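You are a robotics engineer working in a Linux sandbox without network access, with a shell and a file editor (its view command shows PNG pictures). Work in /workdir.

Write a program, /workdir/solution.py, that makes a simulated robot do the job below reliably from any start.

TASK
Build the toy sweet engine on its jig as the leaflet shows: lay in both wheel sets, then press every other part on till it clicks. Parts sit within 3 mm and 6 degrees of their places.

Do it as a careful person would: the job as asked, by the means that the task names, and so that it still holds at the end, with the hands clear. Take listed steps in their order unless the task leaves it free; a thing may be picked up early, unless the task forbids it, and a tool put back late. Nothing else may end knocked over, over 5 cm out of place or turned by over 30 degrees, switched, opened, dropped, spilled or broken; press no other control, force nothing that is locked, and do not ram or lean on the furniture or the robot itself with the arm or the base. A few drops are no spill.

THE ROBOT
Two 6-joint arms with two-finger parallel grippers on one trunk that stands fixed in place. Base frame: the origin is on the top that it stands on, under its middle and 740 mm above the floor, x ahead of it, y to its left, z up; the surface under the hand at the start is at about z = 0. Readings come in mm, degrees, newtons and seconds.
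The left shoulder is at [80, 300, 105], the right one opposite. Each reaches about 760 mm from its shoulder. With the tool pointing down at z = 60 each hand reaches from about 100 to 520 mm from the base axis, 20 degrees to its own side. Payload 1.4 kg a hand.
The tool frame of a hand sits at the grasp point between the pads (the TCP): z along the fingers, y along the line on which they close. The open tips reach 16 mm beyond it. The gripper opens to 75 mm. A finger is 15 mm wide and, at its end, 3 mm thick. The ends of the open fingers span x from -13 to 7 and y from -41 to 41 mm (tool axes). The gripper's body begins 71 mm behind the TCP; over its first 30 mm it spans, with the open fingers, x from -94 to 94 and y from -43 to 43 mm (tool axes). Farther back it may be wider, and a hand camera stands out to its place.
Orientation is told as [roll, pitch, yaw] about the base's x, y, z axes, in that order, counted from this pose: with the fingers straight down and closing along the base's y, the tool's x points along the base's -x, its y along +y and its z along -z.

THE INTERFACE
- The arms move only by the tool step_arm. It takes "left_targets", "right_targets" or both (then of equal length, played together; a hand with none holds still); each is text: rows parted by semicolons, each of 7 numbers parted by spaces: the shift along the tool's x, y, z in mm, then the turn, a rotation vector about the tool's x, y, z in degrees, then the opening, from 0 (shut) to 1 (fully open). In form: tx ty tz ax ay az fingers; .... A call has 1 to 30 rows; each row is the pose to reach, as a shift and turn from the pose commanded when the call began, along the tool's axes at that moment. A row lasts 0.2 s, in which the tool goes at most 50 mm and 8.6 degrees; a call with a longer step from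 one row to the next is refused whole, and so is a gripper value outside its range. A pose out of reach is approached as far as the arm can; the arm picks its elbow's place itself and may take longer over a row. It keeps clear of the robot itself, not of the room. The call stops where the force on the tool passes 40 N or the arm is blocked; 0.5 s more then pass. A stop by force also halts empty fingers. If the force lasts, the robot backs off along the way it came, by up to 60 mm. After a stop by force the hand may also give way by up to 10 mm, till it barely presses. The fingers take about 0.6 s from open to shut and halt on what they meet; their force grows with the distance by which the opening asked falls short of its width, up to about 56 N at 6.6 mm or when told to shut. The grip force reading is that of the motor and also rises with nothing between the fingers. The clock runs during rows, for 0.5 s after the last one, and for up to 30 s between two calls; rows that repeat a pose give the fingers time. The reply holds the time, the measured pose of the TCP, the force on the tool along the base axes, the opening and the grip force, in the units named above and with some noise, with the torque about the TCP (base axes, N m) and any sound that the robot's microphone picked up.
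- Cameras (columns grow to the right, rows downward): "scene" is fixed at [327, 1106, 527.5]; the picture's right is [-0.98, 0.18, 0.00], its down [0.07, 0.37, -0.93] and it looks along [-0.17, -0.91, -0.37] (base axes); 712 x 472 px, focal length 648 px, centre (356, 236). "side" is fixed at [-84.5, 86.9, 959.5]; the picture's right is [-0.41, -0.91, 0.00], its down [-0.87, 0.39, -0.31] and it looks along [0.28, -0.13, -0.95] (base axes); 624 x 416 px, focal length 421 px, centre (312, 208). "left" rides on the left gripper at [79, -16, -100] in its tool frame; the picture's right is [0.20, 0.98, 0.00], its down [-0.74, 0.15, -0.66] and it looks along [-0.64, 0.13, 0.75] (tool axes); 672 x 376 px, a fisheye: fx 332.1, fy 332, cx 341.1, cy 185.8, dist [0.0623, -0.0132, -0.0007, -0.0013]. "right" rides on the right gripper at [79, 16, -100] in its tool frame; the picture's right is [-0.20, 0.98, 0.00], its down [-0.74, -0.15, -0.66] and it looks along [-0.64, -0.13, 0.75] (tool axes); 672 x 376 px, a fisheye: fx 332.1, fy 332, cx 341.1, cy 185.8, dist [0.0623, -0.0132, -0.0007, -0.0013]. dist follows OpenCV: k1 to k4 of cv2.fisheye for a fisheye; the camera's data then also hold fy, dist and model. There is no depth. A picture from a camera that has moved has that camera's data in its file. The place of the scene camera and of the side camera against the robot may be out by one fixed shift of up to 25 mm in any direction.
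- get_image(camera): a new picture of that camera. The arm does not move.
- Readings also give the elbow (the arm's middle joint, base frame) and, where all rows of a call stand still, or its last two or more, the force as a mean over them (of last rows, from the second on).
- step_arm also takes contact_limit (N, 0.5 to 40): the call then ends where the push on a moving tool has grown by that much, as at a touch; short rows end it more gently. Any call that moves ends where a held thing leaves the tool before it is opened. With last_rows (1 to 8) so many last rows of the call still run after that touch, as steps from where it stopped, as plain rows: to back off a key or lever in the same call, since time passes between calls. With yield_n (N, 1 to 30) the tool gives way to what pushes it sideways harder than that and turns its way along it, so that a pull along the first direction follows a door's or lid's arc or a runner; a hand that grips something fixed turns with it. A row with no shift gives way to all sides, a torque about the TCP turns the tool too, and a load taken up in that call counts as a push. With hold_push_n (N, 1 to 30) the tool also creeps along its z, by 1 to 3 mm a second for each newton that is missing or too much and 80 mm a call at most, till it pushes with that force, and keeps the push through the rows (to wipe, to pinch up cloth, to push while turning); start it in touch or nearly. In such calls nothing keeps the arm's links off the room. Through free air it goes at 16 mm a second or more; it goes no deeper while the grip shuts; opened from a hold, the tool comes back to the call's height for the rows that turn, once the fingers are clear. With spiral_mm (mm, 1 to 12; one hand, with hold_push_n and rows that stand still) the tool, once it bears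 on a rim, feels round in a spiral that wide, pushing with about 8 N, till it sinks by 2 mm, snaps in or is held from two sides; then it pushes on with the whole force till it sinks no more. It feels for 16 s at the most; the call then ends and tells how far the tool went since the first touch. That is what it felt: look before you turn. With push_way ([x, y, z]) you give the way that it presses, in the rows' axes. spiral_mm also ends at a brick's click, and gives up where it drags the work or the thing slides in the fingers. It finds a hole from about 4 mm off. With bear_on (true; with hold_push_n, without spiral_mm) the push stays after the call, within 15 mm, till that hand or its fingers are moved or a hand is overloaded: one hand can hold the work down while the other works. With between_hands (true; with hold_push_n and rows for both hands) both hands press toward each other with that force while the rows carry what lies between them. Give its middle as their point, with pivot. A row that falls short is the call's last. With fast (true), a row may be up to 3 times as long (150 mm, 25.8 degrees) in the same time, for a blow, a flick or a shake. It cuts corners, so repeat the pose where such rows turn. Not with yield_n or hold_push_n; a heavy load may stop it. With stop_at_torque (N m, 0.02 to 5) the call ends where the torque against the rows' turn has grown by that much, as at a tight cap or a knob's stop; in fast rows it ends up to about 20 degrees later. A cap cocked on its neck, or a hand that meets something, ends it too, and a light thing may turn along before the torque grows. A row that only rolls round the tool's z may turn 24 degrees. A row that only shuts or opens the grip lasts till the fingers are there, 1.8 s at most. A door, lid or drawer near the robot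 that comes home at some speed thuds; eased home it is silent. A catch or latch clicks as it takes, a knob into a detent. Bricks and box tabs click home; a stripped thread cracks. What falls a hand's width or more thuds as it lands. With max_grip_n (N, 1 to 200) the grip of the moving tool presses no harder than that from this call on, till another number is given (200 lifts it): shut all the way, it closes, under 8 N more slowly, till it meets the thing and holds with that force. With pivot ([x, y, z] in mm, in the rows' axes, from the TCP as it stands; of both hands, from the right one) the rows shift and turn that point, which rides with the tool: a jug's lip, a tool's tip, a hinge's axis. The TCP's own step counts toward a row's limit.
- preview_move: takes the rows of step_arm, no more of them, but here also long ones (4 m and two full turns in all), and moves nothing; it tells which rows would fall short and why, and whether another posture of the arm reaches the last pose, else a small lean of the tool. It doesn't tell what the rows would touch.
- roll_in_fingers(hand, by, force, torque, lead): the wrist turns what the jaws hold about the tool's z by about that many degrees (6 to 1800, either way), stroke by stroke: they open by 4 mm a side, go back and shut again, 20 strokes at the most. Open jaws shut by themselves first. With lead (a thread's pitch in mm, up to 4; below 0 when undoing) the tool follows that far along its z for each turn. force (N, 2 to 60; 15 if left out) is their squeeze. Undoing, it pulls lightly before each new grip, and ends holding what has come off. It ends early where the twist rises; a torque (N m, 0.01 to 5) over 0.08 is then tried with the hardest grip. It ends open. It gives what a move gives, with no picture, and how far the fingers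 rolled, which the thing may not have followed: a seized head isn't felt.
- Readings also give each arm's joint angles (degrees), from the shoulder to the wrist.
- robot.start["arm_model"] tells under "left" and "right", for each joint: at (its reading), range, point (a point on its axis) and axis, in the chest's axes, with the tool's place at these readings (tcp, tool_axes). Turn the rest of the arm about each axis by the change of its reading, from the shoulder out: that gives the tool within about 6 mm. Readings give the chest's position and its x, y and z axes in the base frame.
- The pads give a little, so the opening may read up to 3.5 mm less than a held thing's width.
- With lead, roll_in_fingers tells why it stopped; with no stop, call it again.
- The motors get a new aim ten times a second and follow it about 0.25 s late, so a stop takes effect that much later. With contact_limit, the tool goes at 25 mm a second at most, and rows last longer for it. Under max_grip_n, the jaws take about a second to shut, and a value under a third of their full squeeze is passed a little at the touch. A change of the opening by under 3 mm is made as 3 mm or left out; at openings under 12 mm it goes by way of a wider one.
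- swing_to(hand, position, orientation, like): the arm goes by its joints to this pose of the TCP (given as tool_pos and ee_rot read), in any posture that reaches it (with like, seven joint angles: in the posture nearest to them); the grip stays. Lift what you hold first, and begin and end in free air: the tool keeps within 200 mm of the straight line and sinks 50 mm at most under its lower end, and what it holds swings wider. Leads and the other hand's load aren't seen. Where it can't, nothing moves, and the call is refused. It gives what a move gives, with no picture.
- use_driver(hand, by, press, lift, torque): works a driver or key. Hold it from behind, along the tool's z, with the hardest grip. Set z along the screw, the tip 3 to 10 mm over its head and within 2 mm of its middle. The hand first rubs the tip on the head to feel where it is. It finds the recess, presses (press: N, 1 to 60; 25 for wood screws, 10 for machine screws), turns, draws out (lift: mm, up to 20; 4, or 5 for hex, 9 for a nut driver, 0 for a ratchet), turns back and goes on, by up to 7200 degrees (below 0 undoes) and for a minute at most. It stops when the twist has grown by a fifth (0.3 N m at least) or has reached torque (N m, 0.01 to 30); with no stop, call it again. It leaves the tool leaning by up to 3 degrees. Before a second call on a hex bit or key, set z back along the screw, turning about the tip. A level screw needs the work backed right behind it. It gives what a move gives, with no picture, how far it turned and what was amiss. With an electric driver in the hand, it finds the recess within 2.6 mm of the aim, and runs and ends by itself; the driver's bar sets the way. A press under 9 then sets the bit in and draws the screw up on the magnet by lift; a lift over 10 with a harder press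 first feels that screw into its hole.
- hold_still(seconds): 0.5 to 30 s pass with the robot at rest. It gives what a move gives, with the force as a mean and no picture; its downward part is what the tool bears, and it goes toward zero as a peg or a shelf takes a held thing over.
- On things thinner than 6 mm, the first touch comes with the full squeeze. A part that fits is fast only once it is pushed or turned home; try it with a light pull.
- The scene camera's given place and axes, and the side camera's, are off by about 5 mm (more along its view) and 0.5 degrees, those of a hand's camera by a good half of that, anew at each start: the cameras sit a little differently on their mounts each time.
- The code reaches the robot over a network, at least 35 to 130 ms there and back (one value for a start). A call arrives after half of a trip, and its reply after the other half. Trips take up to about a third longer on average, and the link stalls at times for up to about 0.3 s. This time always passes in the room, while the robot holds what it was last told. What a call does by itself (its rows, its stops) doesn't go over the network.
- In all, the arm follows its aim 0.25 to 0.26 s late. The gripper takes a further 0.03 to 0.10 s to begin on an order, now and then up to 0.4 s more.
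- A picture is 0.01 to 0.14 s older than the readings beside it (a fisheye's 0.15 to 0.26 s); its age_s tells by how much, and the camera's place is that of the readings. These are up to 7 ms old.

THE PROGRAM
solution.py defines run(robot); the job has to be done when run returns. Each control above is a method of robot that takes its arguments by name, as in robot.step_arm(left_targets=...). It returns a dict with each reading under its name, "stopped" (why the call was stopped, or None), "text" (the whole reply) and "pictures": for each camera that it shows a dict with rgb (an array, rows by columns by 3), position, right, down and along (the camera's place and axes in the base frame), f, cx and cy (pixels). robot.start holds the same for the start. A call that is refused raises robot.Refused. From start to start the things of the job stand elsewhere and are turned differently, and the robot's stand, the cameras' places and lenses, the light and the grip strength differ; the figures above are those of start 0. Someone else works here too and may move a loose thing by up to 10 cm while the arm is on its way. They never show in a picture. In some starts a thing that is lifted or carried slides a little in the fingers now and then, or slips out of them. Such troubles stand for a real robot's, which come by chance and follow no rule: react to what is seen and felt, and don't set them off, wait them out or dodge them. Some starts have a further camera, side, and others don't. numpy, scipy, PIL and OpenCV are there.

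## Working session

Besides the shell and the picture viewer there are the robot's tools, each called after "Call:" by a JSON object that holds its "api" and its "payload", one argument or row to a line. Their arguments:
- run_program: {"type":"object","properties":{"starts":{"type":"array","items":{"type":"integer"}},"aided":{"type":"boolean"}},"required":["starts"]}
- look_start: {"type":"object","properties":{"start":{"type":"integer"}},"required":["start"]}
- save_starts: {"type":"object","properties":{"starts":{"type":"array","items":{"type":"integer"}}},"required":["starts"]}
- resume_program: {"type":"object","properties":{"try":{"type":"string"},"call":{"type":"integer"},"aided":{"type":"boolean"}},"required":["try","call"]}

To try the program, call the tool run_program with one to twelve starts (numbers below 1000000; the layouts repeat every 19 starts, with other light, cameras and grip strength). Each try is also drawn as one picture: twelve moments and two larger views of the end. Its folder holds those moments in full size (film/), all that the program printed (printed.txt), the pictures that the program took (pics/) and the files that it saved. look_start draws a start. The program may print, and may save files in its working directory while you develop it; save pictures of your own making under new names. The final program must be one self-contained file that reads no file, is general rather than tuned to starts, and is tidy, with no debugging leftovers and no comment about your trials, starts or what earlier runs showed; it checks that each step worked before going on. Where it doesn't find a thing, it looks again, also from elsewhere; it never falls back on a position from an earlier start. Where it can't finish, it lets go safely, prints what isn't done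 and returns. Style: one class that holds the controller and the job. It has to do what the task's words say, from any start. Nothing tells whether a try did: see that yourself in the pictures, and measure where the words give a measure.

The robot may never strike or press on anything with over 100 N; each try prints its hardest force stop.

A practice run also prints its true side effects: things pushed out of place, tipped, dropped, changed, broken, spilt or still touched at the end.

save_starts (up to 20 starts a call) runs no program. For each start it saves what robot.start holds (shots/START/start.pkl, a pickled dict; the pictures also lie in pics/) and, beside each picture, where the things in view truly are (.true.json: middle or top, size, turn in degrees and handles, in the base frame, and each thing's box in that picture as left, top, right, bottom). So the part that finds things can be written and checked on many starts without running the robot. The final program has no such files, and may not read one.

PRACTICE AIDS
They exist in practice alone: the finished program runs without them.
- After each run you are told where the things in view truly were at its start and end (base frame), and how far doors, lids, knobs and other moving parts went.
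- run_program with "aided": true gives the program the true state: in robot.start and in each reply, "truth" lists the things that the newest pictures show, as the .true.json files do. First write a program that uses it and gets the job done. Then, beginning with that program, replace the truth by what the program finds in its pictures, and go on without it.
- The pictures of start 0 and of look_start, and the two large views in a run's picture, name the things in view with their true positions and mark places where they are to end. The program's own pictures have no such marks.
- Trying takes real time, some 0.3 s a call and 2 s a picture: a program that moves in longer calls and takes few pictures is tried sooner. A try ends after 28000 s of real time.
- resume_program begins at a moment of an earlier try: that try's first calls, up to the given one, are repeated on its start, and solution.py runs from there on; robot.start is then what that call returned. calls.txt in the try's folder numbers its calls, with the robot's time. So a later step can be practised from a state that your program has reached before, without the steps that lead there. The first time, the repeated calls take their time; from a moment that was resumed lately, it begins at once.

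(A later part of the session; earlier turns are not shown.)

```bash
cd /workdir && wc -l src/*.py && cat mk.sh && cat tmp/full.py
```

```text
   174 src/a_geometry.py
   154 src/b_models.py
   274 src/c_vision.py
    95 src/d_space.py
   148 src/dev.py
   362 src/e_belief.py
   157 src/f_motion.py
   155 src/g_plan.py
   294 src/h_job.py
  1813 total
#!/bin/sh
cd /workdir; cat src/[a-h]_*.py > core.py; cat core.py src/dev.py $1 > solution.py; python3 -c "import ast;ast.parse(open('solution.py').read())"


def experiment(b):
    b.build(); b.report(); print(' ' * 2400); print(b.missing())
```

```bash
cd /workdir && cat src/f_motion.py src/g_plan.py
```

```text
    # ------------------------------------------------------------ moving

    def rows(self, hand, aims):
        """Rows that take the commanded pose through joint postures."""
        arm = self.arms[hand]
        steps = untwist(inv(forward(arm.aim)) @ forward(np.array(aims)))
        for before, step in zip(steps[:, 3:], steps[1:, 3:]):
            if norm(step - before) > 180:
                step *= 1 - 360 / norm(step)
        return ";".join(" ".join(f"{value:.3f}" for value in (*step, arm.opening)) for step in steps)

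    @staticmethod
    def subdivide(start, postures, length, angle):
        """Postures along straight lines in joint space, no farther apart than given."""
        path = []
        for q in postures:
            step = untwist(inv(forward(start)) @ forward(start + (q - start) * 0.05)) * 20
            count = int(max(norm(step[:3]) / length, norm(step[3:]) / angle)) + 1
            path += list(start + (q - start) * (np.arange(count)[:, None] + 1) / count)
            start = q
        return path

    def drag(self, hand, q, way=0):
        """How far ahead the joints must be commanded to move one way (1), the other (-1) or to rest (0)."""
        return (drag_terms(q, way) * self.arms[hand].friction).sum(1)

    def send(self, hand, aims, **options):
        """Commands postures, one row each, and takes in the readings. Gives whether all rows were done."""
        arm, aims = self.arms[hand], self.subdivide(self.arms[hand].aim, aims, 36, 7)
        while aims:
            batch, aims = aims[:25], aims[25:]
            reply = self.robot.step_arm(**{hand + "_targets": self.rows(hand, batch)}, **options)
            q, passed = backward(inv(shoulder(hand)) @ self.tool_reading(reply, hand)), [arm.q]
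            cut_short = bool(reply["stopped"]) or any("reach" in key for key in reply)
            for aim in batch:
                passed.append(np.clip(passed[-1], aim - FRICTION, aim + FRICTION))
            wide = np.ptp(passed, axis=0) > 1
            self.note_joints(hand, q, [] if cut_short else [np.where(wide, p + q - passed[-1], q) for p in passed[1:]])
            arm.aim, arm.gap, arm.force = q if cut_short else batch[-1], reply[hand + "_finger_gap"], reply[hand + "_force"]
            self.clicks += "snap" in str(reply.get("heard"))
            if cut_short:
                self.recover_command(hand, reply)
                return False
        return True

    def recover_command(self, hand, reply):
        """A stop leaves the commanded pose uncertain; this makes it the pose of the reply."""
        with suppress(self.robot.Refused):
            self.robot.swing_to(hand=hand, position=reply[hand + "_tool_pos"], orientation=reply[hand + "_ee_rot"],
                                like=reply[hand + "_joint angles"])

    def glide(self, hand, postures, speed=30):
        """Moves through postures at so many mm a row, each joint commanded ahead by its drag, and learns that drag."""
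        arm = self.arms[hand]
        path = np.array(self.subdivide(arm.q, postures, speed, speed / 5))
        way, run, aims = np.zeros(6), np.zeros(6), []
        for q, step in zip(path, np.diff(path, axis=0, prepend=[arm.q])):
            way, run = np.clip(way + step / 0.12, -1, 1), np.where(run * step < 0, 0, run) + step
            aims.append(q + self.drag(hand, q, way))
        if not self.send(hand, aims + aims[-1:]):
            return False
        terms, surprise = drag_terms(arm.q, way), np.clip(path[-1] - arm.q, -0.8, 0.8)
        for joint in np.flatnonzero(np.abs(run) > 1.2):
            spread = arm.friction_spread[joint]
            gain = spread @ terms[joint] / (terms[joint] @ spread @ terms[joint] + 0.2 ** 2)
            arm.friction[joint] += gain * surprise[joint]
            spread += np.diag([0.02, 0, 0, 0.02]) ** 2 - np.outer(gain, terms[joint] @ spread)
        return True

    def relax(self, hand):
        """Takes all push off a hand without moving it."""
        arm = self.arms[hand]
        self.send(hand, self.subdivide(arm.aim, [arm.q + self.drag(hand, arm.q)], 10, 2))

    def set_gap(self, hand, gap, **options):
        self.arms[hand].opening = float(np.clip(gap / 75, 0, 1))
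        self.send(hand, [self.arms[hand].aim] * 2, **options)

    def allowed(self, hand, postures, margin=0):
        """Whether the robot would follow these postures, with a margin round the last; it knows its own body best."""
        path = self.subdivide(self.arms[hand].aim, postures, 50, 12)
        path = [path[k] for k in np.unique(np.linspace(0, len(path) - 1, 25).round().astype(int))]
        if margin:
            beside = shift(margin * np.array([1, 0, -1, 0]), margin * np.array([0, 1, 0, -1]), -margin)
            path += list(backward(beside @ forward(path[-1])).clip(JOINT_LOW, JOINT_HIGH))
        try:
            return "fall short" not in self.robot.preview_move(**{hand + "_targets": self.rows(hand, path)})["text"]
        except self.robot.Refused:
            return False

    def held(self, hand):
        return [name for name, thing in self.things.items() if thing.parent == hand]

    def travel(self, hand, goal, space=None, then=()):
        """Goes to a posture over everything on the table; the postures to follow must be allowed too."""
        arm, error = self.arms[hand], self.errors(hand)
        space, stand = space or self.free_space(), shoulder(hand) @ twist(error.stand)
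        points = np.vstack([*hand_points(max(arm.gap, 75 * arm.opening)),
                            *[carry(inv(self.tool(hand)) @ self.frame(name), SHAPES[name].points[::25]) for name in self.held(hand)]])
        ends, routes = np.array([arm.q, goal]), []
        heights = (stand @ forward(ends))[:, 2, 3]
        for level, inward in [(level, inward) for level in (0, 70, 100, 135, 175, 230) for inward in (0, 70)]:
            vias = raised(ends, np.maximum(level - heights, 0), inward * (norm(forward(ends)[:, :2, 3], axis=1) > 270))
            route = [*vias.clip(JOINT_LOW + 1, JOINT_HIGH - 1), goal]
            _, wrists, _, poses = stand @ links(np.array(self.subdivide(arm.q, route, 12, 4)) + error.offset)
            hazard = (crowding(space, poses, points, BODY_MARGINS) + crowding(space, wrists, WRIST, BODY_MARGINS)
                      + 1000 * (carry(poses, points)[..., 2].min(1) < 5))
            away = np.min([norm(poses[:, :2, 3] - poses[k, :2, 3], axis=1) for k in (0, -1)], 0) > 12
            routes.append((np.where(away, hazard, np.minimum(hazard, 3)).sum() + 0.12 * len(poses), route))
        for cost, route in sorted(routes, key=lambda entry: entry[0])[:3]:
            if cost < 1000 and self.allowed(hand, [*route, *then], 2):
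                return self.glide(hand, route)
        return False

    def park(self, hand):
        """Folds an arm away. It is left commanded to where it is, as a stop of the other arm would leave it."""
        arm = self.arms[hand]
        if np.abs(arm.q - PARKED[hand]).max() > 6 and not self.travel(hand, PARKED[hand]):
            self.glide(hand, [raised(arm.q, np.array(120.0), 40).clip(JOINT_LOW + 1, JOINT_HIGH - 1), PARKED[hand]], 20)
        if np.abs(arm.aim - arm.q).max() > 0.25:
            self.send(hand, [arm.q])

    def setback(self, hand, tool, penalty, reason):
        """An error to raise, after which the planner shuns this pose of the tool."""
        if self.held(hand) and self.arms[hand].gap < 4:
            return RuntimeError("it has left the fingers")
        self.arms[hand].avoid.append((tool, penalty))
        return RuntimeError(reason)

    def settle(self, hand, target, weights, tolerance, tries=6):
        """Brings the tool to target(), error weighted in the table's axes, with short pulses on as few joints as will do.
        Gives the number of pulses."""
        arm, boost = self.arms[hand], np.zeros((3, 6))
        for attempt in range(tries + 1):
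            tool, goal = self.tool(hand), target()
            level = shift(*goal[:3, 3])
            error = untwist(inv(level) @ goal @ inv(tool) @ level) * weights
            if norm(error) < tolerance or attempt == tries:
                break
            jacobian = np.array([untwist(inv(level) @ self.tool(hand, q=arm.q + step) @ inv(tool) @ level)
                                 for step in 0.01 * np.eye(6)]).T / 0.01 * np.array(weights)[:, None]
            scatter = (norm(jacobian, axis=0) * PULSE_SCATTER) ** 2
            options = []
            for chosen in lattice(*[(0, 1)] * 6)[1:]:
                step = np.linalg.solve((jacobian * chosen).T @ (jacobian * chosen) + 0.01 * np.eye(6), (jacobian * chosen).T @ error)
                options.append((norm(error - jacobian @ step) ** 2 + scatter @ chosen, step))
            step = min(options, key=lambda entry: entry[0])[1]
            way = np.sign(step.round(2)).astype(int)
            step[0] += self.errors(hand).play[0] * (arm.lag[0] + way[0]) * abs(way[0])
            goal, extra = arm.q + step, way * (arm.stiction + boost[way, range(6)])
            if not self.send(hand, [goal + self.drag(hand, goal, way) + extra] * 2 + [goal + self.drag(hand, goal)]):
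                raise self.setback(hand, tool, 6, "the arm is held up")
            short = np.clip((goal - arm.q) * way, -0.4, 0.4)
            boost[way, range(6)] += np.where(short > 0.7 * np.abs(step), 0.12, 0.5 * short)
            arm.stiction += 0.1 * short
        return attempt

    # ------------------------------------------------------------ planning

    def pose_costs(self, hand, tools, space, gap, stroke=0):
        """What it costs to have the tool at these poses, by the room for the hand and for the joints."""
        q = self.joints_for(hand, tools)
        room, costs = slack(q), np.full(len(tools), np.inf)
        rows = np.flatnonzero((room > 4) & (norm(forward(q)[:, :2, 3], axis=1) > 85))
        fingers, body = hand_points(gap, stroke)
        costs[rows] = (2 * np.exp((4 - room[rows]) / 5) + crowding(space, tools[rows], fingers, FINGER_MARGINS)
                       + crowding(space, tools[rows], body, BODY_MARGINS)
                       + crowding(space, shoulder(hand) @ links(q[rows])[1], WRIST, BODY_MARGINS))
        return np.where(costs < 1000, costs, np.inf)

    def staging_spots(self, radius, space):
        """Places on the table where a part has room, the roomiest first and none close to another."""
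        spots = lattice(np.arange(130, 421, 10), np.arange(-520, 361, 10))
        bare = (space[FINGER_MARGINS[0]] < 0).astype(np.uint8)
        room = MAP_CELL * cv2.distanceTransform(bare, cv2.DIST_L2, 3)[tuple(map_cells(spots).T)]
        chosen = []
        for k in np.argsort(-room):
            if room[k] > radius + 12 and all(norm(spots[k] - spots[j]) > 42 for j in chosen):
                chosen.append(k)
        return spots[chosen], 0.75 * np.exp((radius + 12 - room[chosen]) / 15)

    def plan(self, name, aside=False, without=()):
        """The first move of the cheapest way to the seat: a hand, a hold, and where that takes the part.

        Each hold is a node; holds are linked by the poses on the table at which one leaves the part and
        another takes it. With aside, any roomy place will do."""
        kind, thing, space = PARTS[name], self.things[name], self.free_space([name, *without])
        holds, start, at_seat = holds_of(kind), self.frame(name), self.free_space([name, kind.base, *without])
        faces = sorted({0, thing.face} | ({1} if kind.faces[thing.face][2, 2] < -0.9 else set()))
        rests = {face: [setting_down(kind, kind.faces[face], hold) for hold in holds] for face in faces}

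        def costs(hand, poses, hold, space=space):
            tools = poses @ hold.pose
            result = self.pose_costs(hand, tools, space, hold.gap, hold.gap - hold.width)
            for bad, penalty in self.arms[hand].avoid:
                result += penalty * ((norm(tools[:, :3, 3] - bad[:3, 3], axis=1) < 30) & (tools[:, :3, 0] @ bad[:3, 0] > 0.97))
            return result

        nodes = [(hand, k) for hand in HANDS for k in range(len(holds))]
        starts, seats = start @ symmetries(kind, start), self.frame(kind.base) @ kind.seat @ symmetries(kind, np.eye(4))
        taking, finishing = np.full((len(nodes), len(starts)), np.inf), np.full((len(nodes), len(seats)), np.inf)
        for row, (hand, k) in enumerate(nodes):
            rest, tilt = rests[thing.face][k], tilt_of(holds[k].pose)
            if rest and not rest.lean:
                taking[row] = rest.cost + 0.5 * holds[k].rank + costs(hand, starts, holds[k])
            if tilt < 31 and holds[k].rank < kind.seating_grips and not aside:
                finishing[row] = 0.08 * tilt + holds[k].rank + costs(hand, seats, holds[k], at_seat)
        onward, goals = finishing.min(1), [(None, seats[k]) for k in finishing.argmin(1)]
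        if (taking.min(1) + onward).min() > REGRASP_COST:
            spots, crowded = self.staging_spots(kind.shape.radius, self.free_space() if aside else space)
            crowded += norm(spots - start[:2, 3], axis=1) / 1000
            places = (shift(*spots.T)[:, None] @ turn("z", np.arange(0, 360, 15))).reshape(-1, 4, 4)
            stages = {face: np.full((len(nodes), len(places)), np.inf, np.float32) for face in faces}
            for face in faces:
                for row, (hand, k) in enumerate(nodes):
                    turning = sum(rests[other][k] is not None for other in faces) > 1
                    if rests[face][k] and (turning or k % 3 == 0 or np.isfinite(onward[row])):
                        stages[face][row] = (rests[face][k].cost + np.repeat(crowded, 24)
                                             + costs(hand, places @ rests[face][k].pose, holds[k]))
            for face in faces * 4:
                level = np.array([rests[face][k] is not None and not rests[face][k].lean for _, k in nodes])
                remaining = (stages[face][level] + onward[level, None]).min(0, initial=np.inf)
                order = len(symmetries(kind, kind.faces[face]))
                remaining = np.tile(remaining.reshape(len(spots), order, 24 // order).min(1), order).ravel()
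                totals = stages[face] + (0 if aside else remaining) + REGRASP_COST
                for row in np.flatnonzero(totals.min(1, initial=np.inf) < onward):
                    best = totals[row].argmin()
                    onward[row], goals[row] = totals[row, best], (face, places[best] @ rests[face][nodes[row][1]].pose)
        totals = taking + onward[:, None]
        if not np.isfinite(totals.min()):
            return None
        row, variant = np.unravel_index(totals.argmin(), totals.shape)
        thing.rest = thing.rest @ inv(start) @ starts[variant]
        (hand, k), (face, pose) = nodes[row], goals[row]
        return Record(name=name, hand=hand, hold=holds[k], face=face, pose=pose, cost=totals.min())

    def choose(self, name, aside=False):
        """The best move that the robot's check against its own body lets pass, if it can be with room to spare."""
        tight = []
        for _ in range(40):
            move = self.plan(name, aside)
            if move is None or move.cost > 50:
                break
            self.park(OTHER[move.hand])
            for tool in (self.frame(name) @ move.hold.pose, move.pose @ move.hold.pose):
                q = self.joints_for(move.hand, tool)
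                way = [PARKED[move.hand] * (0, 1, 1, 1, 1, 1), raised(q, np.array(60.0)), q]
                if not any(np.allclose(tool, other) for other in tight) and not self.allowed(move.hand, way, 9):
                    tight.append(tool)
                    self.arms[move.hand].avoid.append((tool, 3 if self.allowed(move.hand, way, 4) else 50))
                    break
            else:
                return move
        return None

    def viewpoints(self, hand, target, distance, space):
        """Postures that show a point well, each with its cost and the camera's bearing."""
        mount = self.arms[hand].mount
        sight = np.array([-np.sin(np.radians(24)), -mount[1, 3] / distance, np.cos(np.radians(24))])
        yaw, pitch, roll = lattice(np.arange(0, 360, 15), (-30, -15, 0, 15), (-25, 0, 25)).T
        tools = shift(*target) @ turn("z", yaw) @ turn("y", pitch) @ turn("x", roll) @ DOWN @ shift(*-(mount[:3, 3] + distance * sight))
        costs = self.pose_costs(hand, tools, space, 75) + 0.02 * tilt_of(tools) + crowding(space, tools, hand_points(75)[0], BODY_MARGINS)
        return self.joints_for(hand, tools), costs, yaw

    def inspect(self, hand, target, count, wanted=(), distance=200, until=lambda view: False):
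        """Looks at a point from several sides; gives the views."""
        self.park(OTHER[hand])
        space, views = self.free_space(), []
        postures, costs, bearings = self.viewpoints(hand, target, distance, space)
        costs += 0.004 * np.abs(postures - self.arms[hand].q).max(1)
        for _ in range(count + 2):
            best = costs.argmin()
            if len(views) == count or costs[best] > 100 or (views and until(views[-1])):
                break
            if self.travel(hand, postures[best], space):
                views.append(self.look(hand, wanted, target))
                self.carve(views[-1])
            costs += 4 * np.exp(-((bearings - bearings[best] + 180) % 360 - 180) ** 2 / 50 ** 2)
        return views

    def survey(self):
        """Sweeps both cameras over the table from high up, finds the parts and maps what else stands there.
        An arm swings outward only as far as it has seen the table go on."""
        sweeps = []
        for hand in HANDS:
            arm, side = self.arms[hand], SIDE[hand]
            self.park(OTHER[hand])
            self.park(hand)
            arm.opening = 0.1
            for azimuth, roll, facing in SWEEP:
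                posture = np.array([side * azimuth, -12, 97, 84, side * roll, side * facing])
                _, wrists, _, tools = shoulder(hand) @ links(np.array(self.subdivide(arm.q, [posture], 30, 15)))
                space = ceilings(self.walls(), [])
                cramped = crowding(space, wrists, WRIST, BODY_MARGINS) + crowding(space, tools, hand_points(75)[1], BODY_MARGINS) >= 1
                if (azimuth > 0 and cramped.any()) or not self.allowed(hand, [posture]):
                    continue
                if not self.glide(hand, [posture]):
                    break
                wanted = [name for name in KINDS if name not in self.things or self.things[name].parent is None]
                sweeps.append((self.look(hand, sorted(wanted, key=lambda name: name in self.things)), copy.copy(arm)))
                self.carve(sweeps[-1][0])
            self.glide(hand, [PARKED[hand]])
        return sweeps

    def map_table(self, sweeps):
        """Carves the free space anew from earlier pictures, with the calibration as it now stands."""
        arms, self.votes[:], self.table_seen[:] = dict(self.arms), False, False
        for view, arm in sweeps:
            self.arms[view.hand] = arm
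            self.carve(view)
        self.arms = arms
```

```bash
cd /workdir && cat src/d_space.py src/h_job.py
```

```text
# ---------------------------------------------------------------- free space and holds

MAP_CORNER, MAP_CELL, MAP_SIZE = np.array([-160.0, -720.0]), 2.0, (420, 720)
VOXEL_LEVELS = np.r_[3, 10:100:10, 100:281:20]
VOXELS = lattice(MAP_CORNER[0] + 5 + 10 * np.arange(MAP_SIZE[0] // 5), MAP_CORNER[1] + 5 + 10 * np.arange(MAP_SIZE[1] // 5), VOXEL_LEVELS)
# The robot's own mast and the feet of its arms, with their heights.
OWN_BODY = [*[disc(BLACK, "z", (0, 0), radius, (0, top))[1] for radius, top in ((50, 45), (46, 56), (32, 100), (15, 140))],
            lattice((-160, -15), (-20, 20), (0, 900)), *[disc(BLACK, "z", (60, 300 * s), 42, (0, 140))[1] for s in BOTH],
            *[lattice((20, 100), (198 * s, 402 * s), (0, 8)) for s in BOTH]]
# What no picture limits: a leaflet leans back, other things are no higher than their width makes likely.
LEAFLET_SLOPE, CLUTTER_HEIGHT, WALL_HEIGHT = 2.3, 60, 900
FLOOR = VOXELS[::len(VOXEL_LEVELS), :2].reshape(MAP_SIZE[0] // 5, MAP_SIZE[1] // 5, 2)
WRIST = lattice((-45, 45), (-45, 45), (-45, 45))
FINGER_MARGINS, BODY_MARGINS = (2, 4, 8, 14), (6, 12, 20, 32)
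CROWDING = np.array([1000, 3, 1, 0.3, 0])


def map_cells(points):
    return ((points[..., :2] - MAP_CORNER) / MAP_CELL).astype(int).clip(0, np.array(MAP_SIZE) - 1)


def ceilings(heights, solids):
    """For each margin, the height above which a point keeps that margin from everything on the table."""
    heights = np.kron(heights, np.ones((5, 5))).astype(np.float32)
    for corners in sorted(solids, key=lambda c: c[:, 2].max()):
        layer = np.zeros_like(heights)
        outline_cells = np.rint(((corners[:, 1::-1] - MAP_CORNER[::-1]) / MAP_CELL - 0.5) * 16).astype(np.int32)
        cv2.fillConvexPoly(layer, cv2.convexHull(outline_cells), float(corners[:, 2].max()), shift=4)
        heights = np.maximum(heights, layer)
    heights[heights <= 0] = -100
    grown, reached = {}, 0
    for margin in sorted(FINGER_MARGINS + BODY_MARGINS):
        size = 2 * round((margin - reached) / MAP_CELL) + 1
        heights, reached = cv2.dilate(heights, cv2.getStructuringElement(cv2.MORPH_ELLIPSE, (size, size))), margin
        grown[margin] = heights + margin
    return grown


def beyond(seen):
    """The cells past the table's two ends as far as it has been seen; a wall may stand there, a little askew."""
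    patches, _ = label(binary_opening(seen, np.ones((2, 2))))
    table = FLOOR[(patches > 0) & (np.bincount(patches.ravel())[patches] > 150)]
    outside = np.abs(FLOOR[..., 1]) > 710
    for angle, side in lattice(np.radians(range(-15, 16, 3)), BOTH):
        outward = np.array([np.sin(angle), side * np.cos(angle)])
        outside |= FLOOR @ outward > np.max(table @ outward, initial=0)
    return outside & (np.abs(FLOOR[..., 1]) > 440)


def crowding(space, poses, points, margins):
    """What it costs to have these points of the hand so near to other things."""
    costs = []
    for start in range(0, len(poses), 4000):
        placed = carry(poses[start:start + 4000], points)
        cells = map_cells(placed)
        cells = cells[..., 0] * MAP_SIZE[1] + cells[..., 1]
        costs.append(CROWDING[sum((placed[..., 2] > space[margin].take(cells)).all(1) for margin in margins)])
    return np.concatenate(costs) if costs else np.zeros(0)


def holds_of(kind):
    """All ways to hold a part: the tool's pose in the part's frame, the width held and the opening for it."""
    holds = []
    for rank, (axis, width, point, depth) in enumerate(kind.grips):
        across = shift(*point) @ {"x": turn("z", 90), "y": np.eye(4), "z": turn("x", 90)}[axis]
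        for yaw, tilt in lattice((0, 180), range(-180, 180, 5)):
            pose = across @ turn("z", yaw) @ turn("y", tilt) @ DOWN @ shift(-1, 0, depth - 16)
            holds.append(Record(pose=pose, width=width, gap=min(width + 16, 75), rank=rank))
    return holds


def tilt_of(tool):
    return np.degrees(np.arccos(np.clip(-tool[..., 2, 2], -1, 1)))


def setting_down(kind, face, hold):
    """The part's pose when a hold leaves it on a face, how far it then leans, and the cost of being so near the table."""
    tool = face @ hold.pose
    if abs(tool[2, 1]) > 0.2 or tilt_of(tool) > 62:
        return None
    fingers, body = hand_points(hold.gap)
    for lean in (0, 4, 8, 12):
        pose = tool @ turn("y", lean * np.sign(-tool[2, 0])) @ inv(hold.pose)
        pose = shift(*-carry(pose, kind.shape.centre)[:2], -carry(pose, kind.shape.corners)[:, 2].min()) @ pose
        room = carry(pose @ hold.pose, body)[:, 2].min()
        if room > 8 and carry(pose @ hold.pose, fingers)[:, 2].min() > 1.2:
            return Record(pose=pose, lean=lean, cost=0.15 * lean + 0.1 * max(0, 18 - room) + 0.01 * tilt_of(tool))
    return None


def symmetries(kind, pose):
    """Turns of a part that change nothing about how it stands."""
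    return turn("z", np.arange(0, 360, 360 // kind.order) if abs(pose[2, 2]) > 0.95 else np.zeros(1))


    # ------------------------------------------------------------ handling

    def in_hand(self, move):
        return inv(self.tool(move.hand)) @ self.frame(move.name)

    def above(self, hand, tool, height):
        return raised(self.joints_for(hand, tool), np.array(float(height)))

    def swung(self, hand, tool, low, high):
        """A pose of the tool, raised by the shoulder alone to about the hand's present height."""
        q, height = self.joints_for(hand, tool), np.clip(self.tool(hand)[2, 3] - tool[2, 3], low, high)
        return tool @ inv(forward(q)) @ forward(q - shoulder_step(q, height))

    def approach(self, hand, tool, height):
        """Travels to a height over a pose of the tool."""
        self.park(OTHER[hand])
        if not self.travel(hand, self.above(hand, tool, height), then=[self.joints_for(hand, tool)]):
            raise self.setback(hand, tool, 20, "the way there is barred")

    def lower(self, hand, tool, height):
        """Goes straight down, or up, to a height over a pose of the tool."""
        start = self.tool(hand)[2, 3] - tool[2, 3]
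        if not self.glide(hand, [self.above(hand, tool, h) for h in np.linspace(start, height, 4)], 6):
            raise self.setback(hand, tool, 6, "the arm is held up")

    def lift(self, hand, height):
        q = self.arms[hand].q
        self.glide(hand, [raised(q, np.array(h)) for h in np.linspace(0, height, 4)[1:]], 8)

    def sink(self, hand, depth):
        """Lowers the tool with the shoulder alone, which leaves the other joints as they are."""
        arm = self.arms[hand]
        aim = arm.q + self.drag(hand, arm.q, np.eye(6)[1]) + shoulder_step(arm.q, depth)
        self.send(hand, list(np.linspace(arm.aim, aim, 7)[1:]))

    def press(self, hand, force, depth):
        """Pushes straight down, harder step by step, till something clicks or the force or the depth is reached."""
        arm, clicks, bottom = self.arms[hand], self.clicks, self.tool(hand)[2, 3] - depth
        for _ in range(24):
            if self.clicks > clicks or arm.force[2] > force or self.tool(hand)[2, 3] < bottom:
                break
            step = np.clip(3.5 * softness(arm.q), 1.5, 7)
            if not self.send(hand, [backward(shift(z=-step * share) @ forward(arm.aim)) for share in (0.5, 1, 1)]):
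                break

    def confirm(self, move, planned, search=False):
        """Makes sure that the part to be taken still lies where the plan has it."""
        name = move.name
        view = self.look(move.hand, *([name], planned[:3, 3]) if search else ())
        if name not in self.things or self.things[name].doubts or (search and not self.shows(view, name)):
            self.lose(name, planned[:3, 3])
            raise self.setback(move.hand, planned, 1.5, "it is not where it was")
        turns = symmetries(PARTS[name], self.frame(name))
        apart = untwist(inv(planned) @ self.frame(name) @ turns @ move.hold.pose)
        nearest = norm(apart[:, 3:], axis=1).argmin()
        self.things[name].rest = self.things[name].rest @ turns[nearest]
        if norm(apart[nearest, :3]) > 10 or norm(apart[nearest, 3:]) > 10:
            raise RuntimeError("it lies otherwise than planned")

    def watch(self, move):
        """Looks at the held part, which may have slid in the fingers or out of them."""
        name, arm = move.name, self.arms[move.hand]
        if arm.gap < 4:
            raise RuntimeError("it has left the fingers")
        self.loosen(name, 0.3 * np.array(IN_THE_FINGERS))
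        self.look(move.hand)
        if self.things[name].doubts or abs(arm.gap + 1 - move.hold.width) > 4:
            raise RuntimeError("it has shifted in the fingers")

    def take(self, move):
        """Picks a part up from the table."""
        name, hand, hold, arm = move.name, move.hand, move.hold, self.arms[move.hand]

        def grasp(height=0.0):
            return shift(z=height) @ self.frame(name) @ hold.pose

        planned = grasp()
        depth = carry(self.frame(name), SHAPES[name].corners)[:, 2].max() - carry(planned, hand_points(hold.gap)[0])[:, 2].min()
        arm.opening = hold.gap / 75
        self.approach(hand, planned, depth + 20)
        self.confirm(move, planned, search=True)
        self.lower(hand, grasp(), depth + 4)
        self.confirm(move, planned)
        self.settle(hand, lambda: grasp(depth + 4), (1, 1, 0.2, 0.3, 0.3, 0.3), (hold.gap - hold.width) / 5)
        self.lower(hand, grasp(), 1)
        self.confirm(move, planned)
        self.settle(hand, grasp, (1, 1, 1, 0.3, 0.3, 0.3), 1.2)
        if norm(self.tool(hand)[:3, 3] - grasp()[:3, 3]) > 3.5:
            raise self.setback(hand, planned, 3, "the fingers do not get round it")
        move.origin = Record(**vars(move) | dict(face=self.things[name].face, pose=self.frame(name)))
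        self.set_gap(hand, 0, max_grip_n=GRIP)
        self.loosen(name, NUDGED)
        if abs(arm.gap + 1 - hold.width) > 4:
            self.set_gap(hand, hold.gap)
            raise self.setback(hand, planned, 3, "the fingers missed it")
        self.look(hand, fingers=True)
        self.hand_over(name, hand, IN_THE_FINGERS)
        self.lift(hand, 30)
        self.watch(move)

    def release(self, move, parent, local, spread):
        """Lets go of the part, which now rests on something, and rises clear of it."""
        hand, name = move.hand, move.name
        self.relax(hand)
        self.set_gap(hand, move.hold.gap)
        self.place(name, parent, local, spread, move.face or 0)
        self.lift(hand, carry(self.frame(name), SHAPES[name].corners)[:, 2].max() - self.tool(hand)[2, 3] + 40)

    def put(self, move, careful=True):
        """Sets the held part down on the table."""
        name, hand, kind = move.name, move.hand, PARTS[move.name]

        def target():
            return move.pose @ (inv(self.in_hand(move)) if careful else move.hold.pose)

        self.approach(hand, target(), 25)
        if careful:
            self.watch(move)
            self.look(hand, around=move.pose[:3, 3])
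            if not self.fits_in(move, target()):
                raise RuntimeError("there is no room to set it down")
        self.lower(hand, target(), 4)
        self.settle(hand, lambda: self.swung(hand, target(), 2, 6), (0.2, 0.2, 0.5, 1, 1, 0.3), 1.2)
        self.sink(hand, carry(self.frame(name), kind.shape.corners)[:, 2].min() + 4)
        resting = self.frame(name) @ inv(setting_down(kind, kind.faces[move.face], move.hold).pose)
        resting = shift(*resting[:2, 3]) @ turn("z", untwist(resting)[5]) @ kind.faces[move.face]
        self.release(move, None, resting, NUDGED)
        self.look(hand, [name], resting[:3, 3])

    def fits_in(self, move, tool):
        """Whether the hand and what it holds have room at a pose over the table."""
        space, (fingers, body) = self.free_space(), hand_points(move.hold.gap)
        points = np.vstack([fingers, body, carry(self.in_hand(move), SHAPES[move.name].points[::10])])
        return crowding(space, tool[None], points, FINGER_MARGINS)[0] < 1000 and carry(tool, body)[:, 2].min() > 3

    def seat(self, move):
        """Lays a wheel set into its slots, or presses another part onto its pegs till it clicks."""
        name, hand, kind = move.name, move.hand, PARTS[move.name]
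        local = min(kind.seat @ symmetries(kind, np.eye(4)), key=lambda pose: norm((self.frame(kind.base) @ pose - move.pose)[:3, :3]))
        wheels = kind.shape is WHEELS
        entry, clicks = SLOT_DEPTH if wheels else PEG_HEIGHT, self.clicks

        def target(height, beside=(0, 0)):
            tool = self.frame(kind.base) @ shift(z=height) @ local @ inv(self.in_hand(move))
            return shift(*tool[:2, :2] @ beside) @ tool

        def standing():
            return (inv(self.frame(kind.base) @ local) @ self.frame(name))[2, 3]

        def astray():
            return norm((inv(self.frame(kind.base) @ local) @ self.frame(name))[:2, 3])

        self.approach(hand, target(0), entry + 18)
        for beside in SEARCH:
            self.watch(move)
            self.lower(hand, target(0, beside), entry + 4.5)
            for _ in range(5):
                self.watch(move)
                if not self.settle(hand, lambda: self.swung(hand, target(entry - 0.5, beside), 2.5, 5.5),
                                   (1, 1, 0.5, 0.4, 0.4, 0.4 if kind.order < 3 else 0.05), 0.8 if wheels else 0.42, 2):
                    break
            if astray() > 3.5 + norm(beside):
                break
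            self.sink(hand, standing() + (2 if wheels else 0))
            self.press(hand, 2 if wheels else PROBING_FORCE, standing() + 4)
            if not wheels and self.clicks == clicks and standing() < entry - 2 and astray() < 3:
                self.press(hand, PRESSING_FORCE, standing() + 4)
            self.loosen("chassis", JOSTLED)
            if wheels:
                self.watch(move)
            if standing() < 1.5 if wheels else self.clicks > clicks:
                self.release(move, kind.base, local, IN_THE_SLOTS if wheels else SEATED)
                return
            self.relax(hand)
            self.lift(hand, entry + 8 - standing())
        raise self.setback(hand, target(0), 6, "it does not go home")

    def verify(self, hand, name):
        """Makes sure by sight that a part has stayed on its seat."""
        self.things[name].doubts = int(not self.shows(self.look(hand), name))
        if self.things[name].doubts:
            views = self.inspect(hand, self.middle(name), 3, until=lambda view: self.shows(view, name))
            if not any(self.shows(view, name) for view in views):
                self.lose(name, self.middle(name))
                raise RuntimeError("it has not stayed on its seat")
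            self.things[name].doubts = 0

    def let_go(self, move):
        """After a mishap: rises clear, and takes a part that is still held back to where it lay."""
        hand, arm = move.hand, self.arms[move.hand]
        for attempt in range(4):
            if self.held(hand) and (arm.gap < 4 or attempt == 3):
                self.set_gap(hand, move.hold.gap)
                self.lose(move.name, self.tool(hand)[:3, 3])
            self.relax(hand)
            if self.tool(hand)[2, 3] < 70 or (self.held(hand) and not attempt):
                self.lift(hand, max(25, 80 - self.tool(hand)[2, 3]))
            if not self.held(hand):
                return
            with suppress(RuntimeError, self.robot.Refused):
                self.put(move.origin, careful=False)

    # ------------------------------------------------------------ the job

    def begin(self):
        """Calibrates the cameras against the fingers, surveys the table and calibrates the arms at the jig."""
        for hand in HANDS:
            self.look(hand, fingers=True)
            self.glide(hand, [raised(self.arms[hand].q, np.array(50.0), 90), PARKED[hand]])
        sweeps = self.survey()
        self.map_table(sweeps)
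        if "jig" not in self.things:
            self.find("jig")
        for hand in HANDS[::-1]:
            self.inspect(hand, self.middle("chassis"), 3)
        self.map_table(sweeps)

    def find(self, name):
        """Searches for a thing round its last place, then all over the table, at last from close by."""
        def found(_=None):
            return name in self.things

        places = [self.middle(name) * (1, 1, 0)] if found() else []
        self.things.pop(name, None)
        for place in places:
            self.inspect(HANDS[int(place[1] < 0)], place, 3, [name], 240, found)
        if not found():
            self.survey()
        for place in lattice((120, 260, 400), np.arange(-480, 301, 130), [0]):
            if found():
                return
            self.inspect(HANDS[int(place[1] < 0)], place, 1, [name], 240)
        if not found():
            raise RuntimeError("it is nowhere to be seen")

    def make_room(self, name):
        """For a part that no hold reaches: looks closer, and else plans to move a neighbour away."""
        place = self.middle(name)
        for spot in (place, self.middle(PARTS[name].base)):
            self.inspect(HANDS[int(spot[1] < 0)], spot, 3, [name])
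        move = self.choose(name) if name in self.things else None
        neighbours = sorted(set(self.loose()) - {name}, key=lambda other: norm(self.middle(other) - place))[:3]
        for group in [[other] for other in neighbours] + [neighbours]:
            if move is None and name in self.things and self.plan(name, without=group):
                move = next(filter(None, (self.choose(other, aside=True) for other in group)), None)
        if move is None:
            raise RuntimeError("no hand can get at it")
        return move

    def missing(self):
        """The parts that are not yet on the engine, in the leaflet's order."""
        return [name for name, kind in PARTS.items() if name not in self.things or self.things[name].parent != kind.base]

    def advance(self, name):
        """Takes a part one move nearer to its seat."""
        if name not in self.things or self.things[name].doubts:
            self.find(name)
        move = self.choose(name) or self.make_room(name)
        try:
            self.take(move)
            if move.face is None:
                self.seat(move)
                self.verify(move.hand, name)
            else:
                self.put(move)
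        except (RuntimeError, self.robot.Refused):
            self.let_go(move)
            raise

    def assemble(self):
        """Fits the parts in their order, with a limited number of moves for each."""
        moves = dict.fromkeys(PARTS, 0)
        while self.missing() and moves[self.missing()[0]] < 12:
            name = self.missing()[0]
            moves[name] += 1
            try:
                self.advance(name)
            except (RuntimeError, self.robot.Refused) as trouble:
                print(f"{name}: {trouble}")

    def build(self):
        try:
            self.begin()
            self.assemble()
        except (RuntimeError, self.robot.Refused) as trouble:
            print(f"Giving up: {trouble}")
        for hand in HANDS:
            with suppress(self.robot.Refused):
                self.park(hand)
        print("Not fitted: " + ", ".join(self.missing()) if self.missing() else "The engine is built.")


def run(robot):
    EngineBuilder(robot).build()
```

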